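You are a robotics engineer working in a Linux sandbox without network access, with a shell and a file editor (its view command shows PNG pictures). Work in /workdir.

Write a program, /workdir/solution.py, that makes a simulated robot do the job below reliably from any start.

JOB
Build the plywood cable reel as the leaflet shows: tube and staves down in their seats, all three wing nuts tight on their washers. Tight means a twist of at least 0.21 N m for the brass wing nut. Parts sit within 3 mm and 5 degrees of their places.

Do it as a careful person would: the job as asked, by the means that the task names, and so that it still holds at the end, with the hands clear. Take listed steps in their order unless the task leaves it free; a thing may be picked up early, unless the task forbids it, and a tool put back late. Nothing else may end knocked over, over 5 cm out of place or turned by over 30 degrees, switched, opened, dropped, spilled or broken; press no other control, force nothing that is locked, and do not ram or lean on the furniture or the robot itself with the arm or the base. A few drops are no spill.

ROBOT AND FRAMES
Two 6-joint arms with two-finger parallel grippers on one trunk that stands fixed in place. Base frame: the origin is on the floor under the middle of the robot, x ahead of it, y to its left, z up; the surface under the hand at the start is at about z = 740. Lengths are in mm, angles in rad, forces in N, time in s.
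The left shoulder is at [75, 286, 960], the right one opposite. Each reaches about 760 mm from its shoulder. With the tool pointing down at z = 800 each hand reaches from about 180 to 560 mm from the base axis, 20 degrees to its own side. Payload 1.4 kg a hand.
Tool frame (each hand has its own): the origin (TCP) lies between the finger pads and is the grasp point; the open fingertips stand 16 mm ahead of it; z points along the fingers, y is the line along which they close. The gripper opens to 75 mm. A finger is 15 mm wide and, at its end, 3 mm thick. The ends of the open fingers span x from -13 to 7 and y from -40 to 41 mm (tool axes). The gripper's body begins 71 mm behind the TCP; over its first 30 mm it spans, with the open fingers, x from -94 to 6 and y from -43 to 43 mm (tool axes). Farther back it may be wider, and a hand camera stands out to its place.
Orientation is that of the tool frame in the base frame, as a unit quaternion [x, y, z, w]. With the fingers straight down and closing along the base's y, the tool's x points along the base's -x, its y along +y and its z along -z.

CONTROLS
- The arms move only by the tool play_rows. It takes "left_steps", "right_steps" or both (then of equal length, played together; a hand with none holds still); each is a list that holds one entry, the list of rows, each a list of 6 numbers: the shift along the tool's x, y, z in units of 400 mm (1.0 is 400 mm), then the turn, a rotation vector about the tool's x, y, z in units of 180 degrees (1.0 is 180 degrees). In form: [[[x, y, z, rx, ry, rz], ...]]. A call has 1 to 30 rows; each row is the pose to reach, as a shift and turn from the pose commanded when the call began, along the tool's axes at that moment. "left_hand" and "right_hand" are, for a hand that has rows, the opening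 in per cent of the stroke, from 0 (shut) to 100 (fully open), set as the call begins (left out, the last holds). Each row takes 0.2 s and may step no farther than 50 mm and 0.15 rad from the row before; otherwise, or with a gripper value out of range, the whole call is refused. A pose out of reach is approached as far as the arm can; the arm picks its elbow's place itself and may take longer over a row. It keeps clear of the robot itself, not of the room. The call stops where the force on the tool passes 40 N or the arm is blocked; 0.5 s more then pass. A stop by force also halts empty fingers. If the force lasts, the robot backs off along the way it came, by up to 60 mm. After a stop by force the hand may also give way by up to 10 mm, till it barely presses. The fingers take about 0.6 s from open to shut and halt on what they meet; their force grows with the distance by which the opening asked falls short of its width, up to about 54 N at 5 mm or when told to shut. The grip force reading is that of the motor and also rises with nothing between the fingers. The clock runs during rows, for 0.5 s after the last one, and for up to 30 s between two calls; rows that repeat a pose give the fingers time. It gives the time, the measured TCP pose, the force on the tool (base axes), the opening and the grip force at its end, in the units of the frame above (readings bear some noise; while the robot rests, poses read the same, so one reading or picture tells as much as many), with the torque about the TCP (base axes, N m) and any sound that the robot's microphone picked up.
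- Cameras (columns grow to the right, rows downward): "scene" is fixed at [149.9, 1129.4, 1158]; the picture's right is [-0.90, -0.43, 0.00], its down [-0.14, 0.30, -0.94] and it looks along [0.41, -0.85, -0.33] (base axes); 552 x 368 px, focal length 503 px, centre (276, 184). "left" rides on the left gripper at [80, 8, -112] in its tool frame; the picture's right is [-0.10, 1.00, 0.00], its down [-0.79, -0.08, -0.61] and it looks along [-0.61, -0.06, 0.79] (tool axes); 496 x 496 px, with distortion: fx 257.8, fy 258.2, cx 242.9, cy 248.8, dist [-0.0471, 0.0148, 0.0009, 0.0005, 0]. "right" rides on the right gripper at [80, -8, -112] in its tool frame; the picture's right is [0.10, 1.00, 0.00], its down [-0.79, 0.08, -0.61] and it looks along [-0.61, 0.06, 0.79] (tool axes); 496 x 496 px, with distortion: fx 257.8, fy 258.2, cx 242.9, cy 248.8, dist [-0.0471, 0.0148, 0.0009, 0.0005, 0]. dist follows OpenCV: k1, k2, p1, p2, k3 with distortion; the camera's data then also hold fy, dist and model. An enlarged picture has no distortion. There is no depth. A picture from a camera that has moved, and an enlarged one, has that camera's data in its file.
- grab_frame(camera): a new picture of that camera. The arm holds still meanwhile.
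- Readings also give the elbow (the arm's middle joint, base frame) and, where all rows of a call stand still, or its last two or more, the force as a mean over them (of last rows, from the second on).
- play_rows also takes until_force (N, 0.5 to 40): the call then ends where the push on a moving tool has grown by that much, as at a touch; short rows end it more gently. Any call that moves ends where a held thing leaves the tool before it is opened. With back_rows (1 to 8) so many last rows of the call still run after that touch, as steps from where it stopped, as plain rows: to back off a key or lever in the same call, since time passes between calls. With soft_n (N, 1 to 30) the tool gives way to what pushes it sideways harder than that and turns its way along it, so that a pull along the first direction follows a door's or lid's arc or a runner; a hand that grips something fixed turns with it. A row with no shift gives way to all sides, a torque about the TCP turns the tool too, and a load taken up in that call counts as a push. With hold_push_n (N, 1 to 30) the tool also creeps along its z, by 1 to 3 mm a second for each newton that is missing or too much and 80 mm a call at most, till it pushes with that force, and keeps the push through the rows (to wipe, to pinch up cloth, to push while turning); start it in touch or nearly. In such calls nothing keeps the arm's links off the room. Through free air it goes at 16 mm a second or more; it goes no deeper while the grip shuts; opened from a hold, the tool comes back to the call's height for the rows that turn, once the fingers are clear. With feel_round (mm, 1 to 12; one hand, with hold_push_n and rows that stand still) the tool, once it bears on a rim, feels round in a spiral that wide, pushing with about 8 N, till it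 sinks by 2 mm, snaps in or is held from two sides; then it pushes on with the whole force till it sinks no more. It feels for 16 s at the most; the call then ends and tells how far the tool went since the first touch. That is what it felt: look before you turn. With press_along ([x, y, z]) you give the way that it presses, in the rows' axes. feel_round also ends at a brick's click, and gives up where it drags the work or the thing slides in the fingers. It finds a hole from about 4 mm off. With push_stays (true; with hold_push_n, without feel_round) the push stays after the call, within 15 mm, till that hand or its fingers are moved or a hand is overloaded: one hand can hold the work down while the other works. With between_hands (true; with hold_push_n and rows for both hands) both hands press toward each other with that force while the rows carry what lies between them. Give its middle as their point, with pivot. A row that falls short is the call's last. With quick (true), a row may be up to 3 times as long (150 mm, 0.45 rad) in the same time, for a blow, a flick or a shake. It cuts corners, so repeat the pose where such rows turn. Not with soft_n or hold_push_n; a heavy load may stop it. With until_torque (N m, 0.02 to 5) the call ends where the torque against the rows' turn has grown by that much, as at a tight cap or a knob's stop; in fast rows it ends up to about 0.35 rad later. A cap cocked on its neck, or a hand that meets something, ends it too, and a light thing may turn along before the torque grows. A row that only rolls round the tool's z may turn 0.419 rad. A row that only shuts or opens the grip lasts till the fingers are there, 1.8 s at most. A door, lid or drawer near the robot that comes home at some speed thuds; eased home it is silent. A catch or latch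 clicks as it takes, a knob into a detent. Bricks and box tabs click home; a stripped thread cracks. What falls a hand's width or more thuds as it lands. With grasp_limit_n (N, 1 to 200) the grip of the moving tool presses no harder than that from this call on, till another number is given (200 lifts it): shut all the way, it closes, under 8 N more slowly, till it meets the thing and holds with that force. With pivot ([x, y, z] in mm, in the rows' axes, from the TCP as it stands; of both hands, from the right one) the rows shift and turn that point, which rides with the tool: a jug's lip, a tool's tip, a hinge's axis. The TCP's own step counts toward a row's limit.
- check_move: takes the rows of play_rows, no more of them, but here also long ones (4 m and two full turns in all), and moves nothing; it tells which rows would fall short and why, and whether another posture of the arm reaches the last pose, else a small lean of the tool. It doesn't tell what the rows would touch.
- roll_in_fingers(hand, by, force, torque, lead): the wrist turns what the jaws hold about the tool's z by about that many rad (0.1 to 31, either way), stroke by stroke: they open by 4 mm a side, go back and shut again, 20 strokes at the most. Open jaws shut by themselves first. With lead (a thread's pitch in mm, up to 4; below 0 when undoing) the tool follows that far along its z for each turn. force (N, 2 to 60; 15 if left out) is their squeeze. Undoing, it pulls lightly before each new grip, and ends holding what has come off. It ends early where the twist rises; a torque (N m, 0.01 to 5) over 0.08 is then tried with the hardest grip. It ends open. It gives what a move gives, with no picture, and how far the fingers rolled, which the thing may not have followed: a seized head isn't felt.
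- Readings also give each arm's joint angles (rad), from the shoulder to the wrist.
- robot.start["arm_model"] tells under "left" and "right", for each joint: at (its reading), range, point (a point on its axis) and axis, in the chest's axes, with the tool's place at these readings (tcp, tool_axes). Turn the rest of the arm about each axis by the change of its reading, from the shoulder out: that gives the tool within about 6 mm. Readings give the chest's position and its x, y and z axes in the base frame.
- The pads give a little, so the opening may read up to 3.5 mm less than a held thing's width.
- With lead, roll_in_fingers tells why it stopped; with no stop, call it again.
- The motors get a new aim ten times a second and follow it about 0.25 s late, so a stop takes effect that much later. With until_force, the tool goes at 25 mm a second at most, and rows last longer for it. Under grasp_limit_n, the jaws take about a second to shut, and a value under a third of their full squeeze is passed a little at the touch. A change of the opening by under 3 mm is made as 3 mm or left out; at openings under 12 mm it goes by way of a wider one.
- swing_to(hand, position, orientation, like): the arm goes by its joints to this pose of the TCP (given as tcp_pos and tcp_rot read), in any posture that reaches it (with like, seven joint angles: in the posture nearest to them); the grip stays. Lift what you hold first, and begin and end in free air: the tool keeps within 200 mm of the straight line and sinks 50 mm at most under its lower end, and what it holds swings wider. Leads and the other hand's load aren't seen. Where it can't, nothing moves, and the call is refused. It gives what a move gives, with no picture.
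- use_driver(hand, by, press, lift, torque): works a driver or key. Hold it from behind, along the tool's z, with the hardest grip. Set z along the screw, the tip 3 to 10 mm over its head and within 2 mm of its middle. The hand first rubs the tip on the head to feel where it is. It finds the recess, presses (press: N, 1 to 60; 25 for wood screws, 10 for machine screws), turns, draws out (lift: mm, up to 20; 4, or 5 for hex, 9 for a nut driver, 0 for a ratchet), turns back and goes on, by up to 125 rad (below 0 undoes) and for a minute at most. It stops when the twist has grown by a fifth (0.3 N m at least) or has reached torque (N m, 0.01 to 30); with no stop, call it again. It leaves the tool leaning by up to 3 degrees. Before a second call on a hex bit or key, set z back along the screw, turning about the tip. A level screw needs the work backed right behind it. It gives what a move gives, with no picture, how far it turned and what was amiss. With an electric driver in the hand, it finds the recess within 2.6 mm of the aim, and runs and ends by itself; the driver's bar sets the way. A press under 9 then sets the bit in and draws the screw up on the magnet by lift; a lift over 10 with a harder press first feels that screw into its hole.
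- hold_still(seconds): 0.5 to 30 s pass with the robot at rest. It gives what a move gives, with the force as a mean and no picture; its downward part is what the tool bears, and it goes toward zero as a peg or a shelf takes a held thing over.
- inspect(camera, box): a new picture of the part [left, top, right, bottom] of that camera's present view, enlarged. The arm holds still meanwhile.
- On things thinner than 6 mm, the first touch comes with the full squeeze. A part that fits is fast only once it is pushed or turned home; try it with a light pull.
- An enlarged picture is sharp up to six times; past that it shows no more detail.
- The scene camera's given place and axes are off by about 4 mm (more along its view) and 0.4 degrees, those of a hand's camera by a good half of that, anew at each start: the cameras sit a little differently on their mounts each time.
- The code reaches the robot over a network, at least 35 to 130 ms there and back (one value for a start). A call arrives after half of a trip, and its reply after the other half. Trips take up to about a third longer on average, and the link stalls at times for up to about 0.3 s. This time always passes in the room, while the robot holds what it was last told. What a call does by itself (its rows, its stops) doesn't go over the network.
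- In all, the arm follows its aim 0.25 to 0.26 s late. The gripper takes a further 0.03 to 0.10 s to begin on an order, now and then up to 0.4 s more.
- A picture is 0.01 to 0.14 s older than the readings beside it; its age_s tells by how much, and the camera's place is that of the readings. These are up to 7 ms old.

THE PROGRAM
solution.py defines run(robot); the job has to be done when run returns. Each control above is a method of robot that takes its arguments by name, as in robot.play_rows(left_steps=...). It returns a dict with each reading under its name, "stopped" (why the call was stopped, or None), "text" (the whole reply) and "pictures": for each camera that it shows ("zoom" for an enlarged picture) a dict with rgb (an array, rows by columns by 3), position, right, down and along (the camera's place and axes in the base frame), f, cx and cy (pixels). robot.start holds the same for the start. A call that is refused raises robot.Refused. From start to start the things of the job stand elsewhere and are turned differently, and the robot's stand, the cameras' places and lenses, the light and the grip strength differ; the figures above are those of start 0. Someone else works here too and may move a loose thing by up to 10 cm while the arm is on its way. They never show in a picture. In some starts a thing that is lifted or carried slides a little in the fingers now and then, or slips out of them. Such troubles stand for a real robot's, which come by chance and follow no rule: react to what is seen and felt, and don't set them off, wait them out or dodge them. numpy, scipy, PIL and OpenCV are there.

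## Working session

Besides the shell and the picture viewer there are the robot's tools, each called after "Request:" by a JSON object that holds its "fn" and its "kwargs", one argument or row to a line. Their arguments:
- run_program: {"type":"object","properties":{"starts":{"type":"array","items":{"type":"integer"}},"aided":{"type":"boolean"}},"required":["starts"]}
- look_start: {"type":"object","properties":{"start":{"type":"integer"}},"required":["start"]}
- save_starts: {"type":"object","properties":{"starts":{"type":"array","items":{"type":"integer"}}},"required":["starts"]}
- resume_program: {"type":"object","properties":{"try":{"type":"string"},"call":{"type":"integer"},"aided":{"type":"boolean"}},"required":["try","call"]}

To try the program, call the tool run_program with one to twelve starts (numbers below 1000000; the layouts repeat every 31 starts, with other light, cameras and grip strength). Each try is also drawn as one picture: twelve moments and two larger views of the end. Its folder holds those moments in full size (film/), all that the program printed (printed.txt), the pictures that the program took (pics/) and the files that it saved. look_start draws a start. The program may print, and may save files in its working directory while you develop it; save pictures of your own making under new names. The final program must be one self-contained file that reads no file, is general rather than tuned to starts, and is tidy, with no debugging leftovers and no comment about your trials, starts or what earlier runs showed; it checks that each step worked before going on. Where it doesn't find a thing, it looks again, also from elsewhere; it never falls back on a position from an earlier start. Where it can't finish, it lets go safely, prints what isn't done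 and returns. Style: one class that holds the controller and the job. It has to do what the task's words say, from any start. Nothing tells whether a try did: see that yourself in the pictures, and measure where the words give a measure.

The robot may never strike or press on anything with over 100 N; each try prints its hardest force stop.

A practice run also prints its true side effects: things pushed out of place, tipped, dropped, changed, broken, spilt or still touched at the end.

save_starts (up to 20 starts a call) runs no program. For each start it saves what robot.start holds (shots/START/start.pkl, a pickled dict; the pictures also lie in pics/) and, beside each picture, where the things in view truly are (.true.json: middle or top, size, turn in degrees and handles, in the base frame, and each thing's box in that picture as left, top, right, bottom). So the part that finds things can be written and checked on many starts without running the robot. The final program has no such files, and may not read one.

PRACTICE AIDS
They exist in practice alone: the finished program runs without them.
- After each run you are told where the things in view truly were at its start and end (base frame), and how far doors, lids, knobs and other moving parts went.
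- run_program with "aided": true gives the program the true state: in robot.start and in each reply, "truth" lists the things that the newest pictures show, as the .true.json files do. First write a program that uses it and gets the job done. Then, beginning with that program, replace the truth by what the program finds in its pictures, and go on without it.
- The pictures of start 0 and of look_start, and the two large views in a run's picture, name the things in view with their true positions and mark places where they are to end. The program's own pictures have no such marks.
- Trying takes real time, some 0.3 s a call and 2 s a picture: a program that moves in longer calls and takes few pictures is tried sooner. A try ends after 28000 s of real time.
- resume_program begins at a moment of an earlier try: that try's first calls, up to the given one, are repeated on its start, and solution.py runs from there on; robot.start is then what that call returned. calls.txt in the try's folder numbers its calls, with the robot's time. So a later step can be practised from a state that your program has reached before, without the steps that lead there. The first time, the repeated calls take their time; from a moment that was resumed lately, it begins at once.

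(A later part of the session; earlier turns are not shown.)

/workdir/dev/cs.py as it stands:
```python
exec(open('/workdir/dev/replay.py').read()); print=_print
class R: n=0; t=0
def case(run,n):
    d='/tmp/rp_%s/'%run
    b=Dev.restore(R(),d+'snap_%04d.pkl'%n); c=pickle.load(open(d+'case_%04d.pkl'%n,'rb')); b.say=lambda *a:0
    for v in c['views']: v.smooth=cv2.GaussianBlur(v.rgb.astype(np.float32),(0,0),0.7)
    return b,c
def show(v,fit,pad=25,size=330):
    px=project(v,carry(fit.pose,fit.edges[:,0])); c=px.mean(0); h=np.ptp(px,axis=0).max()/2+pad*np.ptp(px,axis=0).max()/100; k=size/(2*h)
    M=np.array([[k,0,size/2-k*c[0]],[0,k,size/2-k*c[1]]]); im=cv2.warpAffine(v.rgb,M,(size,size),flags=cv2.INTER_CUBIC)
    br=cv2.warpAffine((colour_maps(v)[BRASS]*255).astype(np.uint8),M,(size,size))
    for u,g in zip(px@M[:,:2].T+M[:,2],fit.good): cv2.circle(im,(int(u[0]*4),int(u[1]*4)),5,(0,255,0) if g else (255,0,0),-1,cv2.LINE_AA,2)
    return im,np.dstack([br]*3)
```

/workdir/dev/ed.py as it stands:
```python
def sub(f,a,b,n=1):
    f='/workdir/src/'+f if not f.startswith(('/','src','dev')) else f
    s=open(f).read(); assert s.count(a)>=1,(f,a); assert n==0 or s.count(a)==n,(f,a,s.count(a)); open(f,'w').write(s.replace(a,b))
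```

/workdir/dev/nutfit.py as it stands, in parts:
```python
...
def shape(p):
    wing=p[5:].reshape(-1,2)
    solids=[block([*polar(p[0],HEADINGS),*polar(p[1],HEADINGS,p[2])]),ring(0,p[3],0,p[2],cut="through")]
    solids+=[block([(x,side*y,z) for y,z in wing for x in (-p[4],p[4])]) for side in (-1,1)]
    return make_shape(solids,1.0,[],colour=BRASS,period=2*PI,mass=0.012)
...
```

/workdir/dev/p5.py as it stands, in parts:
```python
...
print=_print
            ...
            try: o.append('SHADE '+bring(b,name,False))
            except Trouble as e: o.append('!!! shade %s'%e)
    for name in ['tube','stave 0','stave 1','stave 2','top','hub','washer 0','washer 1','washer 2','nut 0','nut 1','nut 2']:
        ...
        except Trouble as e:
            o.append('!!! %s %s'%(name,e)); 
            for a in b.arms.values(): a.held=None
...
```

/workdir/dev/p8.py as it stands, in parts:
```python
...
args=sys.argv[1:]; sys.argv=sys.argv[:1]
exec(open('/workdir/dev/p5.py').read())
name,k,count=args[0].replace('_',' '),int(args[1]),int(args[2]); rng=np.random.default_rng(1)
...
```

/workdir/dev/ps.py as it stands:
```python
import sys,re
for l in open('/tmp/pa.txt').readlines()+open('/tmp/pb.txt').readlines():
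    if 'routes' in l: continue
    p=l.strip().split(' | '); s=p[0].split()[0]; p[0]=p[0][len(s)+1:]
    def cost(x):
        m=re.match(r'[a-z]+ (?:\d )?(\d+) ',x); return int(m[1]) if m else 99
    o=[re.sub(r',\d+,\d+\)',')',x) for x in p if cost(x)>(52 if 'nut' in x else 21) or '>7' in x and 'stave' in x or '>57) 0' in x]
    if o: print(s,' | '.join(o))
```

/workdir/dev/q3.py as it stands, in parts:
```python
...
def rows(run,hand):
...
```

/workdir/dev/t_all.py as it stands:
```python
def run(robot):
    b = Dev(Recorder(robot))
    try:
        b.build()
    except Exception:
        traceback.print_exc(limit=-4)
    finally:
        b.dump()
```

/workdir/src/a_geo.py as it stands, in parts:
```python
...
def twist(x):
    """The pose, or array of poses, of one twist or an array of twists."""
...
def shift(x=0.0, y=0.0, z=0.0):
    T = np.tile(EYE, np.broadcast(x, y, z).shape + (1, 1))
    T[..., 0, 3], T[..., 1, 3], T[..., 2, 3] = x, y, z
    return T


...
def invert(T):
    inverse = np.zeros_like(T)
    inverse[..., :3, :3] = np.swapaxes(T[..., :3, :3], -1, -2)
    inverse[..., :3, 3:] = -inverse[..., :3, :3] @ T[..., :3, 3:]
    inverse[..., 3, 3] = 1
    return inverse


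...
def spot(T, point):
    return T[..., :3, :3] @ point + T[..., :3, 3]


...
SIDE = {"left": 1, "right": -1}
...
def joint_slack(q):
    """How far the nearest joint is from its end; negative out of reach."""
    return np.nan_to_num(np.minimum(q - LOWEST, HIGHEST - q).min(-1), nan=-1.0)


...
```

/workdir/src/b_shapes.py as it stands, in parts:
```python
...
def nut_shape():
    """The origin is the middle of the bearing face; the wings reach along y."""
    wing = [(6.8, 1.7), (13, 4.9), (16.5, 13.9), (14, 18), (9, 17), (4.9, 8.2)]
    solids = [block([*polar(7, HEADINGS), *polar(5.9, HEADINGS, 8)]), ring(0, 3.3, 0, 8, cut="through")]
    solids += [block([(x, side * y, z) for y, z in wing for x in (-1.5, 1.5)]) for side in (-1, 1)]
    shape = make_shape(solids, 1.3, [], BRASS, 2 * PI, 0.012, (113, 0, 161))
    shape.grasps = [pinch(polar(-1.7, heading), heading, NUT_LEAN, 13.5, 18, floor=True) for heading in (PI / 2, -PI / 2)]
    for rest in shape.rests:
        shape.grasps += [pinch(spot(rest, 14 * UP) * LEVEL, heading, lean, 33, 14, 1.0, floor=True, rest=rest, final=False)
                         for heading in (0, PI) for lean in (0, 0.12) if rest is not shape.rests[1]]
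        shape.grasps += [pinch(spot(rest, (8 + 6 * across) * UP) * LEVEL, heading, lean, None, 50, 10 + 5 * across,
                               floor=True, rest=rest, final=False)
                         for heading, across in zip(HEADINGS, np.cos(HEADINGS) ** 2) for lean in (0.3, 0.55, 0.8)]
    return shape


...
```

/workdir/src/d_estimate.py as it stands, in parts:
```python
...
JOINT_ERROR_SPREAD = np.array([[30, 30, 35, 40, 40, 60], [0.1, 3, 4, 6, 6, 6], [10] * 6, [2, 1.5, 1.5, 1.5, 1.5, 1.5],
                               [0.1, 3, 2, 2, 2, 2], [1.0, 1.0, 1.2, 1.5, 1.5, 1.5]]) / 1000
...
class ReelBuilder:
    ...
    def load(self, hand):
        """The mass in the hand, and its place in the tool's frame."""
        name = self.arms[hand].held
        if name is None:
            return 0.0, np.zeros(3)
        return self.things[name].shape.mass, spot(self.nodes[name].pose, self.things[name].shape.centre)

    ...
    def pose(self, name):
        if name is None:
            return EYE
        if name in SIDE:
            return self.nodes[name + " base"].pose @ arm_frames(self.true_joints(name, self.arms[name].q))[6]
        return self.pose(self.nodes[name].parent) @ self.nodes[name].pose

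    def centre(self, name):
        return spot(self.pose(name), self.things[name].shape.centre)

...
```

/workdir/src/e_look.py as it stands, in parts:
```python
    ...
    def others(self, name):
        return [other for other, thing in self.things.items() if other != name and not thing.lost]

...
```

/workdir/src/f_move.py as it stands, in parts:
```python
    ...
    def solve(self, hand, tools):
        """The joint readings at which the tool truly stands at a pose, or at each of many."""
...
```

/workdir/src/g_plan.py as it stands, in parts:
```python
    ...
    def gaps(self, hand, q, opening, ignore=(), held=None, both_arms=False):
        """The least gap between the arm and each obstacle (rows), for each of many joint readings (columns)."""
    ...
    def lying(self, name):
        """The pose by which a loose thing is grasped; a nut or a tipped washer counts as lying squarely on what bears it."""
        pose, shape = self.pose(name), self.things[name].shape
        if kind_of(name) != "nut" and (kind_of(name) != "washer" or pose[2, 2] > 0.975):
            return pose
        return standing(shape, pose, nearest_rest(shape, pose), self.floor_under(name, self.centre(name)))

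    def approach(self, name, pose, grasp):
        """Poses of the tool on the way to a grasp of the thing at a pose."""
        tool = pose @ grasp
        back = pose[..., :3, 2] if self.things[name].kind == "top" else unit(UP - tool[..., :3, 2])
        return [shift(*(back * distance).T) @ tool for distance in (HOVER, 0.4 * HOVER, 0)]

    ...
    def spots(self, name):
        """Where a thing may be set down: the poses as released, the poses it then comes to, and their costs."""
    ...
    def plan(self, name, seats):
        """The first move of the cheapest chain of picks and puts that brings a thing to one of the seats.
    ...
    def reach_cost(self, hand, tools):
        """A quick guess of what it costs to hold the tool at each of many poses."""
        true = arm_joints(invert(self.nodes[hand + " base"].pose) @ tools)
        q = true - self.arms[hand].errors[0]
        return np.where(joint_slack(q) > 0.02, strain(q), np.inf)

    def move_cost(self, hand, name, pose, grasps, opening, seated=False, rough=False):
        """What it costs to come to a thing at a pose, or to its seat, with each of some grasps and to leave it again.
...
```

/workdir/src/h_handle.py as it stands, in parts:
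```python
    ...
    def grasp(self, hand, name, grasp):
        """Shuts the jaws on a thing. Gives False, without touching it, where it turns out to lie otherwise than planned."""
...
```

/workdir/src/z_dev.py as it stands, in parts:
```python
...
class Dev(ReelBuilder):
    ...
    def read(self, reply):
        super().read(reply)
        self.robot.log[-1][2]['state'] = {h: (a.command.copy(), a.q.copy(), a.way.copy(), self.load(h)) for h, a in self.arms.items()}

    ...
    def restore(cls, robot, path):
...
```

Request:
{"fn": "run_program", "kwargs": {
  "starts": [210,211,212,213,214,215,216,228],
  "aided": true
}}

```text
start 210: the program ran to its end; ended at 18 s after 21 calls; force stops 0; side effects: none; picture: runs/043_start210/film.png
truly, at the start (base frame, mm): bottom flange with tie rods middle [537.0, 257.0, 820.0], turned -84.0 degrees; arbor tube middle [731.0, 408.0, 808.0], turned 126.0 degrees; drum stave middle [352.0, -219.0, 803.0], turned 5.0 degrees; drum stave middle [458.0, -129.0, 803.0], turned 48.0 degrees; drum stave middle [657.0, -179.0, 803.0], turned -119.0 degrees; top flange middle [495.0, 578.0, 768.0], turned -98.0 degrees; hub plate middle [651.0, -13.0, 748.0], turned -59.0 degrees; wide washer middle [448.0, 53.0, 757.0], turned -90.0 degrees; wide washer middle [448.0, 9.0, 757.0], turned -90.0 degrees; wide washer middle [447.0, -35.0, 757.0], turned -90.0 degrees; brass wing nut middle [523.0, -12.0, 745.0], turned 31.0 degrees; brass wing nut middle [321.0, 138.0, 745.0], turned -112.0 degrees; brass wing nut middle [336.0, 14.0, 749.0], turned 139.0 degrees; hardware board middle [413.0, 9.0, 748.0], turned -90.0 degrees; flange rest middle [495.0, 578.0, 752.0], turned -98.0 degrees
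truly, at the end (base frame, mm): bottom flange with tie rods middle [537.0, 257.0, 820.0], turned -84.0 degrees; arbor tube middle [731.0, 408.0, 808.0], turned 126.0 degrees; drum stave middle [352.0, -219.0, 803.0], turned 5.0 degrees; drum stave middle [458.0, -129.0, 803.0], turned 48.0 degrees; drum stave middle [657.0, -179.0, 803.0], turned -119.0 degrees; top flange middle [495.0, 578.0, 768.0], turned -98.0 degrees; hub plate middle [651.0, -13.0, 748.0], turned -59.0 degrees; wide washer middle [448.0, 53.0, 757.0], turned -90.0 degrees; wide washer middle [448.0, 9.0, 757.0], turned -90.0 degrees; wide washer middle [447.0, -35.0, 757.0], turned -90.0 degrees; brass wing nut middle [523.0, -12.0, 745.0], turned 31.0 degrees; brass wing nut middle [321.0, 138.0, 745.0], turned -112.0 degrees; brass wing nut middle [336.0, 14.0, 749.0], turned 139.0 degrees; hardware board middle [413.0, 9.0, 748.0], turned -90.0 degrees; flange rest middle [495.0, 578.0, 752.0], turned -98.0 degrees

start 211: the program ran to its end; ended at 17 s after 21 calls; force stops 0; side effects: none; picture: runs/043_start211/film.png
truly, at the start (base frame, mm): bottom flange with tie rods middle [484.0, 292.0, 820.0], turned -85.0 degrees; arbor tube middle [640.0, 483.0, 808.0], turned -126.0 degrees; drum stave middle [336.0, -218.0, 803.0], turned -175.0 degrees; drum stave middle [415.0, -179.0, 803.0], turned -17.0 degrees; drum stave middle [549.0, -161.0, 803.0], turned 101.0 degrees; top flange middle [407.0, 624.0, 768.0], turned 100.0 degrees; hub plate middle [562.0, -18.0, 748.0], turned -67.0 degrees; wide washer middle [366.0, 70.0, 757.0], turned -89.0 degrees; wide washer middle [367.0, 26.0, 757.0], turned -89.0 degrees; wide washer middle [368.0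, -18.0, 757.0], turned -89.0 degrees; brass wing nut middle [295.0, 190.0, 745.0], turned 49.0 degrees; brass wing nut middle [308.0, 138.0, 745.0], turned 97.0 degrees; brass wing nut middle [269.0, 88.0, 749.0], turned -150.0 degrees; hardware board middle [332.0, 25.0, 748.0], turned -89.0 degrees; flange rest middle [391.0, 563.0, 752.0], turned -91.0 degrees
truly, at the end (base frame, mm): bottom flange with tie rods middle [484.0, 292.0, 820.0], turned -85.0 degrees; arbor tube middle [640.0, 483.0, 808.0], turned -126.0 degrees; drum stave middle [336.0, -218.0, 803.0], turned -175.0 degrees; drum stave middle [415.0, -179.0, 803.0], turned -17.0 degrees; drum stave middle [549.0, -161.0, 803.0], turned 101.0 degrees; top flange middle [407.0, 624.0, 768.0], turned 100.0 degrees; hub plate middle [562.0, -18.0, 748.0], turned -67.0 degrees; wide washer middle [366.0, 70.0, 757.0], turned -89.0 degrees; wide washer middle [367.0, 26.0, 757.0], turned -89.0 degrees; wide washer middle [368.0, -18.0, 757.0], turned -89.0 degrees; brass wing nut middle [295.0, 190.0, 745.0], turned 49.0 degrees; brass wing nut middle [308.0, 138.0, 745.0], turned 97.0 degrees; brass wing nut middle [269.0, 88.0, 749.0], turned -150.0 degrees; hardware board middle [332.0, 25.0, 748.0], turned -89.0 degrees; flange rest middle [391.0, 563.0, 752.0], turned -91.0 degrees

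start 212: the program ran to its end; ended at 17 s after 21 calls; force stops 0; side effects: none; picture: runs/043_start212/film.png
truly, at the start (base frame, mm): bottom flange with tie rods middle [391.0, 218.0, 820.0], turned -94.0 degrees; arbor tube middle [632.0, 237.0, 808.0], turned -10.0 degrees; drum stave middle [284.0, -225.0, 803.0], turned 42.0 degrees; drum stave middle [386.0, -182.0, 803.0], turned 0.0 degrees; drum stave middle [590.0, -233.0, 803.0], turned -123.0 degrees; top flange middle [459.0, 599.0, 768.0], turned -167.0 degrees; hub plate middle [509.0, -25.0, 748.0], turned -91.0 degrees; wide washer middle [325.0, 27.0, 757.0], turned -78.0 degrees; wide washer middle [334.0, -16.0, 757.0], turned -78.0 degrees; wide washer middle [343.0, -59.0, 757.0], turned -78.0 degrees; brass wing nut middle [442.0, -213.0, 745.0], turned 172.0 degrees; brass wing nut middle [410.0, -43.0, 745.0], turned 156.0 degrees; brass wing nut middle [464.0, -143.0, 745.0], turned -25.0 degrees; hardware board middle [300.0, -23.0, 748.0], turned -78.0 degrees
truly, at the end (base frame, mm): bottom flange with tie rods middle [391.0, 218.0, 820.0], turned -94.0 degrees; arbor tube middle [632.0, 237.0, 808.0], turned -10.0 degrees; drum stave middle [284.0, -225.0, 803.0], turned 42.0 degrees; drum stave middle [386.0, -182.0, 803.0], turned 0.0 degrees; drum stave middle [590.0, -233.0, 803.0], turned -123.0 degrees; top flange middle [459.0, 599.0, 768.0], turned -167.0 degrees; hub plate middle [509.0, -25.0, 748.0], turned -91.0 degrees; wide washer middle [325.0, 27.0, 757.0], turned -78.0 degrees; wide washer middle [334.0, -16.0, 757.0], turned -78.0 degrees; wide washer middle [343.0, -59.0, 757.0], turned -78.0 degrees; brass wing nut middle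 [442.0, -213.0, 745.0], turned 172.0 degrees; brass wing nut middle [410.0, -43.0, 745.0], turned 156.0 degrees; hardware board middle [300.0, -23.0, 748.0], turned -78.0 degrees; flange rest middle [480.0, 547.0, 752.0], turned -64.0 degrees

start 213: the program ran to its end; ended at 19 s after 21 calls; force stops 0; side effects: none; picture: runs/043_start213/film.png
truly, at the start (base frame, mm): bottom flange with tie rods middle [502.0, 247.0, 820.0], turned -90.0 degrees; arbor tube middle [686.0, 160.0, 808.0], turned -17.0 degrees; drum stave middle [382.0, -236.0, 803.0], turned -167.0 degrees; drum stave middle [532.0, -257.0, 803.0], turned 173.0 degrees; drum stave middle [682.0, -178.0, 803.0], turned -29.0 degrees; top flange middle [505.0, 613.0, 767.0], turned -138.0 degrees; hub plate middle [597.0, 6.0, 748.0], turned -82.0 degrees; wide washer middle [451.0, 69.0, 757.0], turned -93.0 degrees; wide washer middle [448.0, 25.0, 757.0], turned -93.0 degrees; wide washer middle [446.0, -19.0, 757.0], turned -93.0 degrees; brass wing nut middle [431.0, -125.0, 745.0], turned -3.0 degrees; brass wing nut middle [343.0, -122.0, 745.0], turned 52.0 degrees; brass wing nut middle [539.0, -120.0, 745.0], turned -45.0 degrees; hardware board middle [413.0, 27.0, 748.0], turned -93.0 degrees
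truly, at the end (base frame, mm): bottom flange with tie rods middle [502.0, 247.0, 820.0], turned -90.0 degrees; arbor tube middle [686.0, 160.0, 808.0], turned -17.0 degrees; drum stave middle [382.0, -236.0, 803.0], turned -167.0 degrees; drum stave middle [532.0, -257.0, 803.0], turned 173.0 degrees; drum stave middle [682.0, -178.0, 803.0], turned -29.0 degrees; top flange middle [505.0, 613.0, 767.0], turned -138.0 degrees; hub plate middle [597.0, 6.0, 748.0], turned -82.0 degrees; wide washer middle [451.0, 69.0, 757.0], turned -93.0 degrees; wide washer middle [448.0, 25.0, 757.0], turned -93.0 degrees; wide washer middle [446.0, -19.0, 757.0], turned -93.0 degrees; brass wing nut middle [431.0, -125.0, 745.0], turned -3.0 degrees; brass wing nut middle [343.0, -122.0, 745.0], turned 52.0 degrees; brass wing nut middle [539.0, -120.0, 745.0], turned -45.0 degrees; hardware board middle [413.0, 27.0, 748.0], turned -93.0 degrees; flange rest middle [538.0, 555.0, 752.0], turned -65.0 degrees

start 214: the program ran to its end; ended at 18 s after 21 calls; force stops 0; side effects: none; picture: runs/043_start214/film.png
truly, at the start (base frame, mm): bottom flange with tie rods middle [489.0, 217.0, 820.0], turned -1.0 degrees; arbor tube middle [707.0, 217.0, 808.0], turned -74.0 degrees; drum stave middle [372.0, -230.0, 803.0], turned 58.0 degrees; drum stave middle [522.0, -283.0, 803.0], turned -179.0 degrees; drum stave middle [638.0, -244.0, 803.0], turned 33.0 degrees; top flange middle [578.0, 572.0, 765.0], turned -106.0 degrees; hub plate middle [708.0, -94.0, 748.0], turned 89.0 degrees; wide washer middle [437.0, -28.0, 757.0], turned -104.0 degrees; wide washer middle [426.0, -71.0, 757.0], turned -104.0 degrees; wide washer middle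 [415.0, -113.0, 757.0], turned -104.0 degrees; brass wing nut middle [556.0, 48.0, 745.0], turned 145.0 degrees; brass wing nut middle [426.0, 38.0, 745.0], turned 173.0 degrees; brass wing nut middle [359.0, 56.0, 745.0], turned -178.0 degrees; hardware board middle [392.0, -62.0, 748.0], turned -104.0 degrees
truly, at the end (base frame, mm): bottom flange with tie rods middle [489.0, 217.0, 820.0], turned -1.0 degrees; arbor tube middle [707.0, 217.0, 808.0], turned -74.0 degrees; drum stave middle [372.0, -230.0, 803.0], turned 58.0 degrees; drum stave middle [522.0, -283.0, 803.0], turned -179.0 degrees; drum stave middle [638.0, -244.0, 803.0], turned 33.0 degrees; top flange middle [578.0, 572.0, 765.0], turned -106.0 degrees; hub plate middle [708.0, -94.0, 748.0], turned 89.0 degrees; wide washer middle [437.0, -28.0, 757.0], turned -104.0 degrees; wide washer middle [426.0, -71.0, 757.0], turned -104.0 degrees; wide washer middle [415.0, -113.0, 757.0], turned -104.0 degrees; brass wing nut middle [556.0, 48.0, 745.0], turned 145.0 degrees; brass wing nut middle [426.0, 38.0, 745.0], turned 173.0 degrees; brass wing nut middle [359.0, 56.0, 745.0], turned -178.0 degrees; hardware board middle [392.0, -62.0, 748.0], turned -104.0 degrees; flange rest middle [525.0, 508.0, 752.0], turned -112.0 degrees
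tube:0.72 nut 2:0.72

start 215: the program ran to its end; ended at 18 s after 21 calls; force stops 0; side effects: none; picture: runs/043_start215/film.png
truly, at the start (base frame, mm): bottom flange with tie rods middle [475.0, 100.0, 820.0], turned -90.0 degrees; arbor tube middle [669.0, 2.0, 808.0], turned 88.0 degrees; drum stave middle [268.0, -170.0, 803.0], turned -176.0 degrees; drum stave middle [436.0, -282.0, 803.0], turned 0.0 degrees; drum stave middle [520.0, -231.0, 803.0], turned -160.0 degrees; top flange middle [520.0, 449.0, 768.0], turned 7.0 degrees; hub plate middle [665.0, -246.0, 748.0], turned 99.0 degrees; wide washer middle [414.0, -84.0, 757.0], turned -94.0 degrees; wide washer middle [411.0, -128.0, 757.0], turned -94.0 degrees; wide washer middle [408.0, -172.0, 757.0], turned -94.0 degrees; brass wing nut middle [310.0, 93.0, 745.0], turned 67.0 degrees; brass wing nut middle [377.0, -337.0, 745.0], turned -86.0 degrees; brass wing nut middle [358.0, -242.0, 745.0], turned 102.0 degrees; hardware board middle [376.0, -126.0, 748.0], turned -94.0 degrees
truly, at the end (base frame, mm): bottom flange with tie rods middle [475.0, 100.0, 820.0], turned -90.0 degrees; arbor tube middle [669.0, 2.0, 808.0], turned 88.0 degrees; drum stave middle [268.0, -170.0, 803.0], turned -176.0 degrees; drum stave middle [436.0, -282.0, 803.0], turned 0.0 degrees; drum stave middle [520.0, -231.0, 803.0], turned -160.0 degrees; top flange middle [520.0, 449.0, 768.0], turned 7.0 degrees; hub plate middle [665.0, -246.0, 748.0], turned 99.0 degrees; wide washer middle [414.0, -84.0, 757.0], turned -94.0 degrees; wide washer middle [411.0, -128.0, 757.0], turned -94.0 degrees; wide washer middle [408.0, -172.0, 757.0], turned -94.0 degrees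; brass wing nut middle [310.0, 93.0, 745.0], turned 67.0 degrees; brass wing nut middle [358.0, -242.0, 745.0], turned 102.0 degrees; hardware board middle [376.0, -126.0, 748.0], turned -94.0 degrees; flange rest middle [505.0, 433.0, 752.0], turned -102.0 degrees
nut 2:0.64

start 216: the program ran to its end; ended at 17 s after 21 calls; force stops 0; side effects: none; picture: runs/043_start216/film.png
truly, at the start (base frame, mm): bottom flange with tie rods middle [535.0, 266.0, 820.0], turned -88.0 degrees; arbor tube middle [722.0, 282.0, 808.0], turned 58.0 degrees; drum stave middle [501.0, -92.0, 803.0], turned 98.0 degrees; drum stave middle [471.0, -220.0, 803.0], turned -9.0 degrees; drum stave middle [694.0, -199.0, 803.0], turned 43.0 degrees; top flange middle [430.0, 583.0, 768.0], turned -11.0 degrees; hub plate middle [664.0, -4.0, 748.0], turned -71.0 degrees; wide washer middle [443.0, 71.0, 757.0], turned -90.0 degrees; wide washer middle [443.0, 27.0, 757.0], turned -90.0 degrees; wide washer middle [443.0, -17.0, 757.0], turned -90.0 degrees; brass wing nut middle [340.0, 252.0, 745.0], turned 74.0 degrees; brass wing nut middle [388.0, -168.0, 745.0], turned -129.0 degrees; brass wing nut middle [346.0, -274.0, 745.0], turned 26.0 degrees; hardware board middle [408.0, 27.0, 748.0], turned -90.0 degrees
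truly, at the end (base frame, mm): bottom flange with tie rods middle [535.0, 266.0, 820.0], turned -88.0 degrees; arbor tube middle [722.0, 282.0, 808.0], turned 58.0 degrees; drum stave middle [501.0, -92.0, 803.0], turned 98.0 degrees; drum stave middle [471.0, -220.0, 803.0], turned -9.0 degrees; drum stave middle [694.0, -199.0, 803.0], turned 43.0 degrees; top flange middle [430.0, 583.0, 768.0], turned -11.0 degrees; hub plate middle [664.0, -4.0, 748.0], turned -71.0 degrees; wide washer middle [443.0, 71.0, 757.0], turned -90.0 degrees; wide washer middle [443.0, 27.0, 757.0], turned -90.0 degrees; wide washer middle [443.0, -17.0, 757.0], turned -90.0 degrees; brass wing nut middle [340.0, 252.0, 745.0], turned 74.0 degrees; brass wing nut middle [388.0, -168.0, 745.0], turned -129.0 degrees; brass wing nut middle [346.0, -274.0, 745.0], turned 26.0 degrees; hardware board middle [408.0, 27.0, 748.0], turned -90.0 degrees; flange rest middle [429.0, 551.0, 752.0], turned -110.0 degrees

start 228: the program ran to its end; ended at 18 s after 21 calls; force stops 0; side effects: none; picture: runs/043_start228/film.png
truly, at the start (base frame, mm): bottom flange with tie rods middle [498.0, 285.0, 820.0], turned -86.0 degrees; arbor tube middle [690.0, 130.0, 808.0], turned -83.0 degrees; drum stave middle [395.0, -234.0, 803.0], turned 150.0 degrees; drum stave middle [527.0, -237.0, 803.0], turned -29.0 degrees; drum stave middle [732.0, -212.0, 803.0], turned 172.0 degrees; top flange middle [520.0, 679.0, 763.0], turned 42.0 degrees; hub plate middle [615.0, -27.0, 748.0], turned -35.0 degrees; wide washer middle [450.0, 69.0, 757.0], turned -90.0 degrees; wide washer middle [450.0, 25.0, 757.0], turned -90.0 degrees; wide washer middle [450.0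, -19.0, 757.0], turned -90.0 degrees; brass wing nut middle [582.0, 98.0, 745.0], turned 73.0 degrees; brass wing nut middle [312.0, 22.0, 745.0], turned 162.0 degrees; brass wing nut middle [361.0, -93.0, 745.0], turned -38.0 degrees; flange rest middle [523.0, 584.0, 752.0], turned -101.0 degrees; hardware board middle [415.0, 25.0, 748.0], turned -90.0 degrees
truly, at the end (base frame, mm): bottom flange with tie rods middle [498.0, 285.0, 820.0], turned -86.0 degrees; arbor tube middle [690.0, 130.0, 808.0], turned -83.0 degrees; drum stave middle [395.0, -234.0, 803.0], turned 150.0 degrees; drum stave middle [527.0, -237.0, 803.0], turned -29.0 degrees; drum stave middle [732.0, -212.0, 803.0], turned 172.0 degrees; top flange middle [520.0, 679.0, 763.0], turned 42.0 degrees; hub plate middle [615.0, -27.0, 748.0], turned -35.0 degrees; wide washer middle [450.0, 69.0, 757.0], turned -90.0 degrees; wide washer middle [450.0, 25.0, 757.0], turned -90.0 degrees; wide washer middle [450.0, -19.0, 757.0], turned -90.0 degrees; brass wing nut middle [582.0, 98.0, 745.0], turned 73.0 degrees; brass wing nut middle [312.0, 22.0, 745.0], turned 162.0 degrees; brass wing nut middle [361.0, -93.0, 745.0], turned -38.0 degrees; hardware board middle [415.0, 25.0, 748.0], turned -90.0 degrees; flange rest middle [523.0, 584.0, 752.0], turned -101.0 degrees
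tube:0.72
```

```bash
cd /workdir; for s in 210 211 212 213 214 215 216; do l=$((s%31)); mkdir -p snaps/$l; rm -f snaps/$l/*; cp runs/043_start$s/snap_0021.pkl snaps/$l/; done; rm snaps/11/*; cp runs/043_start228/snap_0021.pkl snaps/11/; sleep 420; grep -c routes /tmp/pa.txt /tmp/pb.txt; python3 dev/ps.py | cut -c1-260
```

```text
/tmp/pa.txt:18
/tmp/pb.txt:17
0 stave 2 24 R(57>57) R(57>57) L(29>29) 2s
3 SHADE nut 1 18 L~(46>46) 2s
4 stave 0 30 R(57>57) L(72>72) L(0>0) 2s
5 stave 1 25 R(43>43) L(43>43) 1s | stave 2 43 R(57>57) 1s
8 stave 2 26 R(57>57) R(43>43) 1s
10 hub 25 R(54>54) L(49>49) 1s
11 stave 2 24 R(72>72) R(14>14) L(29>29) 2s
12 !!! nut 2 no way to move the nut 2
13 stave 2 15 L(72>72) L(29>29) 1s
14 stave 2 24 R(72>72) R(14>14) L(43>43) 1s
15 !!! shade no way to move the nut 0 | SHADE nut 1 8 L(7>7) 0s | stave 1 13 L(72>72) L(14>14) 1s | !!! nut 0 no way to move the nut 0
17 stave 1 13 L(72>72) L(14>14) 1s
18 stave 1 23 R(15>14) L(57>57) 1s
0 stave 2 24 R(72>72) R(57>57) L(29>29) 1s
1 stave 0 15 L(72>72) L(29>29) 2s
3 SHADE nut 1 18 L~(46>46) 3s
4 stave 0 38 R(57>57) 0s
5 stave 1 22 R(43>43) L(43>43) 1s | stave 2 36 R(57>57) 1s
10 hub 25 R(54>54) L(49>49) 1s
11 stave 2 16 R(72>72) L(43>43) 1s
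12 !!! nut 2 no way to move the nut 2
13 SHADE nut 2 16 R~(46>46) 1s | stave 2 14 R(72>72) L(14>14) 1s
14 stave 2 25 R(72>72) R(14>14) L(43>43) 1s
15 stave 1 13 L(72>72) L(14>14) 1s
16 SHADE nut 1 21 L~(46>46) 0s
17 stave 1 14 L(72>72) L(14>14) 1s
```

```bash
cd /workdir; cat > /tmp/d12.py <<'EOF'
import sys; A=sys.argv[1:]
src=open('/workdir/dev/p5.py').read()
src=src.replace("o.append('!!! %s %s'%(name,e)); ","why(b,name); o.append('!!! %s %s'%(name,e)); ").replace("except Trouble as e: o.append('!!! shade %s'%e)","except Trouble as e: why(b,name); o.append('!!! shade %s'%e)")
def why(b,name):
    th=b.things[name]; G=th.shape.grasps; P=np.array([g.pose for g in G]); pose=b.lying(name)
    print('WHY',name,b.centre(name).round(),np.degrees(np.arccos(pose[2,2])).round(),'reel',b.centre('reel').round(),'board',b.centre('board').round(), 'in board frame',spot(invert(b.pose('board')),b.centre(name)).round())
    for h in SIDE:
        c=b.reach_cost(h,pose@P); rows=[]
        for i in np.where(np.isfinite(c))[0]:
            if pose[2,:3]@G[i].up<0.97: continue
            tools=np.stack(b.approach(name,pose,P[i][None]),1); q=b.solve(h,tools)
            if joint_slack(q).min()<0.035: continue
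            g=b.gaps(h,q[0],G[i].opening,[name]).min(1); names=['guard','plat','trunk','table','rest','back']+[n for n in b.others(None) if not {n,b.nodes[n].parent}&{h,name}]
            rows.append((round(g.min(),1),int(i),names[g.argmin()],b.move_cost(h,name,pose,P[i][None],G[i].opening,False,G[i].width is None)[0].round(1)))
        print(h,[(float(a),c,d,float(e)) for a,c,d,e in sorted(rows)[::-1][:6]])
    puts,gets,fees=b.spots(name); print('spots',len(puts))
exec(src)
EOF
OMP_NUM_THREADS=1 python3 /tmp/d12.py 112 115 | cut -c1-420
```

```text
WHY nut 2 [450.  -0. 747.] 0.0 reel [353.  50. 747.] board [ 368. -224.  744.] in board frame [ 82. 224.   7.]
left [(-43.7, 1, 'top', inf), (-44.4, 147, 'top', inf), (-44.4, 144, 'top', inf), (-44.4, 141, 'top', inf), (-44.4, 138, 'top', inf), (-44.4, 135, 'top', inf)]
right [(-26.7, 104, 'top', inf), (-31.4, 101, 'top', inf), (-36.5, 98, 'top', inf), (-43.7, 0, 'top', inf), (-44.4, 147, 'top', inf), (-44.4, 144, 'top', inf)]
spots 1848
12 hub 6 R(23>23,12,13) 0s | nut 0 18 L~(46>46,22,9) 0s | tube 4 L(43>43,15,18) 2s | stave 0 0 R(14>14,15,8) 0s | stave 1 2 R(29>29,17,13) 0s | stave 2 13 R(57>57,14,13) R(29>29,23,25) 1s | top 1 L(29>20,18,11) 0s | hub 4 R(23>23,8,15) 1s | washer 0 16 R(35>34,10,12) 3s | washer 1 16 R(35>34,11,12) 4s | washer 2 17 R(35>34,11,13) 2s | nut 0 21 R(0>87,12,18) L(15>15,14,9) 4s | nut 1 44 R~(17>17,11,6) R(0>87,18,30) L(1
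12 routes: max 0.3s mean 0.05s rows 14.0
WHY nut 0 [222. -94. 746.] 113.0 reel [434. 196. 747.] board [352. -88. 744.] in board frame [-123.  -40.    6.]
left [(-6.5, 23, 'guard', inf), (-13.0, 29, 'guard', inf), (-13.0, 26, 'guard', inf), (-13.0, 19, 'guard', inf), (-14.0, 36, 'guard', inf), (-14.0, 35, 'guard', inf)]
right [(-12.2, 4, 'guard', inf), (-13.0, 10, 'guard', inf), (-13.0, 8, 'guard', inf), (-13.0, 7, 'guard', inf), (-14.0, 76, 'guard', inf), (-14.0, 5, 'guard', inf)]
spots 444
WHY nut 0 [222. -94. 746.] 113.0 reel [434. 196. 747.] board [352. -88. 744.] in board frame [-123.  -40.    6.]
left [(-6.5, 23, 'guard', inf), (-13.0, 29, 'guard', inf), (-13.0, 26, 'guard', inf), (-13.0, 19, 'guard', inf), (-14.0, 36, 'guard', inf), (-14.0, 35, 'guard', inf)]
right [(-12.2, 4, 'guard', inf), (-13.0, 77, 'guard', inf), (-13.0, 10, 'guard', inf), (-13.0, 8, 'guard', inf), (-13.0, 7, 'guard', inf), (-14.0, 76, 'guard', inf)]
spots 1404
15 !!! shade no way to move the nut 0 | SHADE nut 1 8 L(7>7,14,6) 0s | tube 0 L(0>0,16,16) 2s | stave 0 14 L(57>57,16,20) 1s | stave 1 13 L(72>72,14,20) L(14>14,11,14) 2s | stave 2 13 R(14>14,9,15) L(29>29,24,21) 2s | top 1 L(18>20,13,21) 0s | hub 4 L(43>43,20,12) 1s | washer 0 16 L(35>34,13,12) 3s | washer 1 16 L(34>34,12,10) 3s | washer 2 16 L(34>34,9,12) 2s | !!! nut 0 no way to move the nut 0 | nut 1 37 L(7>7,13,
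15 routes: max 0.4s mean 0.07s rows 14.7
```

```bash
cd /workdir; python3 dev/ps.py | cut -c1-200 | grep -E "^(19|2[0-3]) "; cat > /tmp/d15.py <<'EOF'
import sys
exec(open('/workdir/dev/cs.py').read())
for s,name in ((15,'nut 0'),):
  o=[]
  for seed in range(1,13):
    b=Dev.restore(R(),glob.glob(f'/workdir/snaps/{s}/*.pkl')[0]); b.say=lambda *a:0
    rng=np.random.default_rng(seed*100+s); b.rng=rng
    for h,a in b.arms.items(): a.errors[0]=rng.normal(size=6)*JOINT_ERROR_SPREAD[0]; b.nodes[h+' base'].pose=shift(60,300*SIDE[h],960)@twist(rng.normal(size=6)*[5,5,4,0.01,0.014,0.005])
    t0=time.time(); m=b.plan(name,None)
    o.append('%s%d/%.0f(%.0f)%.0fs'%(m.hand[0],m.index,m.cost,np.degrees(np.arccos(-(b.lying(name)@m.grasp.pose)[2,2])),time.time()-t0) if m else 'NONE')
  print(o)
EOF
OMP_NUM_THREADS=1 python3 /tmp/d15.py; python3 - <<'EOF'
exec(open('/workdir/dev/ed.py').read())
sub('b_shapes.py','for lean in (0.3, 0.55, 0.8)]','for lean in (-0.2, 0.05, 0.3, 0.55, 0.8)]')
EOF
OMP_NUM_THREADS=1 python3 /tmp/d15.py; python3 - <<'EOF'
import json,glob
for s in range(31):
    T={}
    for f in glob.glob(f'/workdir/shots/{s}/pics/*.true.json'):
        for t in json.load(open(f))['things']: T[(t['name'],tuple(t['centre']))]=t
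    n=[tuple(map(int,c[:2])) for (nm,c) in T if 'nut' in nm and (c[0]<275 or c[0]>650)]
    if n: print(s,n,end='; ')
EOF
```

```text
19 SHADE nut 1 8 L(0>0) 0s | stave 1 13 L(72>72) L(29>29) 1s
['NONE', 'r4/7(0)0s', 'l23/18(46)0s', 'r4/9(0)0s', 'l26/17(46)0s', 'l4/8(0)0s', 'r4/10(0)0s', 'l26/16(46)0s', 'r4/10(0)0s', 'l26/16(46)0s', 'r4/7(0)0s', 'r4/8(0)0s']
['r91/16(11)1s', 'r4/7(0)0s', 'r96/16(11)1s', 'r4/9(0)1s', 'r96/15(11)1s', 'l4/8(0)0s', 'r4/10(0)0s', 'r96/15(11)1s', 'r4/10(0)1s', 'r96/15(11)1s', 'r4/7(0)0s', 'r4/8(0)1s']
3 [(686, 194)]; 6 [(246, 22), (223, -126)]; 7 [(259, -135)]; 13 [(264, 211)]; 15 [(224, -94)]; 16 [(678, 100)]; 19 [(272, 58)]; 25 [(269, 88)]; 
```

```bash
cd /workdir; ls; cat build.sh; wc -l src/*; ls runs | tail -20; ls bak
```

```text
bak
build.sh
dev
kin0.py
pics
runs
shots
snaps
solution.py
src
start0
v
#!/bin/bash
# build.sh [test file]  -> dev solution.py ; build.sh final -> clean solution.py
cd /workdir
if [ "$1" = final ]; then cat src/[a-y]_*.py | grep -v "  # dev$" > solution.py; else cat src/[a-y]_*.py src/z_dev.py $1 > solution.py; fi
python3 -c "import ast;ast.parse(open('solution.py').read())" && wc -l solution.py
   187 src/a_geo.py
   303 src/b_shapes.py
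   207 src/c_vision.py
   215 src/d_estimate.py
   416 src/e_look.py
   238 src/f_move.py
   294 src/g_plan.py
   375 src/h_handle.py
   133 src/i_nuts.py
   199 src/j_job.py
   124 src/z_dev.py
  2691 total
037_start62
037_start64
037_start66
037_start68
038_start63
038_start65
038_start69
038_start70
038_start71
038_start72
038_start73
038_start93
043_start210
043_start211
043_start212
043_start213
043_start214
043_start215
043_start216
043_start228
014
017
018
019
020
030
031
032
034
035
036
037
038
```

```bash
cd /workdir; cat dev/p5.py; cat dev/ps.py; ls snaps
```

```text
# kinematic dry run of the planner on a survey snapshot
exec(open('/workdir/dev/replay.py').read())
class R: n=0; t=0
print=_print
def park(b,h): b.arms[h].q=arm_joints(pointing(polar(250,0.6*SIDE[h],40),0.6*SIDE[h],0.2))
RT=[]
def go(b,h,tool,opening):
    park(b,OTHER[h]); q=b.solve(h,tool); t0=time.time(); rows=b.route(h,q,opening); RT.append((time.time()-t0,len(rows))); b.arms[h].q=q; return len(rows)
def bring(b,name,seat=True):
    out=[]; t0=time.time(); th=b.things[name]
    for it in range(6):
        m=b.next_move(name,b.seats(name) if seat else None); 
        if it==0: c=b.chain[0][2]
        h=m.hand; g=m.grasp
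        a=b.approach(name,b.lying(name),g.pose); n1=go(b,h,a[0],g.opening)
        b.anchor(name,h,invert(g.pose),np.ones(6)); b.arms[h].held=name; th.grasp=g
        tool=b.entry(name,m.place)[0]@g.pose if m.last and seat else b.approach(name,m.place,g.pose)[0]
        n2=go(b,h,tool,g.width or 20); b.arms[h].held=None
        lean=np.degrees(np.arccos(-a[0][2,2])); lean2=np.degrees(np.arccos(-tool[2,2]))
        out.append('%s%s(%.0f>%.0f,%d,%d)'%(h[0].upper(),'~' if g.width is None else '',lean,lean2,n1,n2))
        b.anchor(name,None,m.result,np.ones(6)); b.arms[h].q=b.solve(h,b.approach(name,b.entry(name,m.place)[-1] if m.last and seat else m.place,g.pose)[0])
        if m.last:
            if seat: b.reparent(name,'reel'); th.seat=b.nodes[name].pose
            break
    return '%s %.0f %s %.0fs'%(name,c,' '.join(out),time.time()-t0)
for s in map(int,sys.argv[1:]):
    seed,s=divmod(s,100)
    b=Dev.restore(R(),glob.glob(f'/workdir/snaps/{s}/*.pkl')[0]); o=[]; b.say=lambda *a:0; s<12 and b.place_board()
    if seed:
        rng=np.random.default_rng(seed*100+s); b.rng=rng
        for h,a in b.arms.items(): a.errors[0]=rng.normal(size=6)*JOINT_ERROR_SPREAD[0]; b.nodes[h+' base'].pose=shift(60,300*SIDE[h],960)@twist(rng.normal(size=6)*[5,5,4,0.01,0.014,0.005])
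        cells=np.stack(np.meshgrid(*MAP_AXES,[800],indexing='ij'),-1)[:,:,0]
        area=(b.off_back<0)&~np.any([b.things[n].shape.distance(carry(invert(b.pose(n)),cells))<50 for n in b.things if kind_of(n)=='stave'],0)
        b.off_back=(ndimage.distance_transform_edt(~area)-ndimage.distance_transform_edt(area))*MAP_STEP
    place,blk=b.choose_station(); b.kept=(b.centre('reel')[:2],place)
    for name in blk:
        try: o.append(bring(b,name,False))
        except Trouble as e: o.append('!!! %s'%e)
    b.nodes['reel'].pose[:2,3]=place; b.kept=None
    for name in b.others(None):
        if kind_of(name)=='nut' and b.shaded(name):
            try: o.append('SHADE '+bring(b,name,False))
            except Trouble as e: o.append('!!! shade %s'%e)
    for name in ['tube','stave 0','stave 1','stave 2','top','hub','washer 0','washer 1','washer 2','nut 0','nut 1','nut 2']:
        try: o.append(bring(b,name))
        except Trouble as e:
            o.append('!!! %s %s'%(name,e)); 
            for a in b.arms.values(): a.held=None
            b.anchor(name,None,b.seats(name)[0],np.ones(6)); b.reparent(name,'reel'); b.things[name].seat=b.nodes[name].pose
    print(s,' | '.join(o),flush=True)
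    print(s,'routes: max %.1fs mean %.2fs rows %.1f'%(max(r[0] for r in RT),np.mean([r[0] for r in RT]),np.mean([r[1] for r in RT]))); RT.clear()
import sys,re
for l in open('/tmp/pa.txt').readlines()+open('/tmp/pb.txt').readlines():
    if 'routes' in l: continue
    p=l.strip().split(' | '); s=p[0].split()[0]; p[0]=p[0][len(s)+1:]
    def cost(x):
        m=re.match(r'[a-z]+ (?:\d )?(\d+) ',x); return int(m[1]) if m else 99
    o=[re.sub(r',\d+,\d+\)',')',x) for x in p if cost(x)>(52 if 'nut' in x else 21) or '>7' in x and 'stave' in x or '>57) 0' in x]
    if o: print(s,' | '.join(o))
0
1
10
11
12
13
14
15
16
17
18
19
2
20
21
22
23
24
25
26
27
28
29
3
30
4
5
6
7
8
9
```

```bash
cd /workdir; ./build.sh dev/t_all.py; (timeout 560 python3 dev/p5.py 124 125 126 127 115 106 > /tmp/pa.txt 2>&1 &) ; timeout 560 python3 dev/p5.py 128 129 130 111 103 107 > /tmp/pb.txt 2>&1; sleep 5; python3 dev/ps.py; wc -l /tmp/pa.txt /tmp/pb.txt
```

```text
2699 solution.py
24 SHADE nut 1 45 R~(17>17) 2s
26 stave 1 15 L(72>72) L(0>0) 2s
27 stave 1 15 R(72>72) L(29>29) 1s
15 stave 1 13 L(72>72) L(14>14) 2s | nut 1 54 L~(11>11) L(0>87) L(15>15) 11s
11 stave 2 24 R(72>72) R(14>14) L(29>29) 2s
3 SHADE nut 1 18 L~(46>46) 1s
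  12 /tmp/pa.txt
  12 /tmp/pb.txt
  24 total
```

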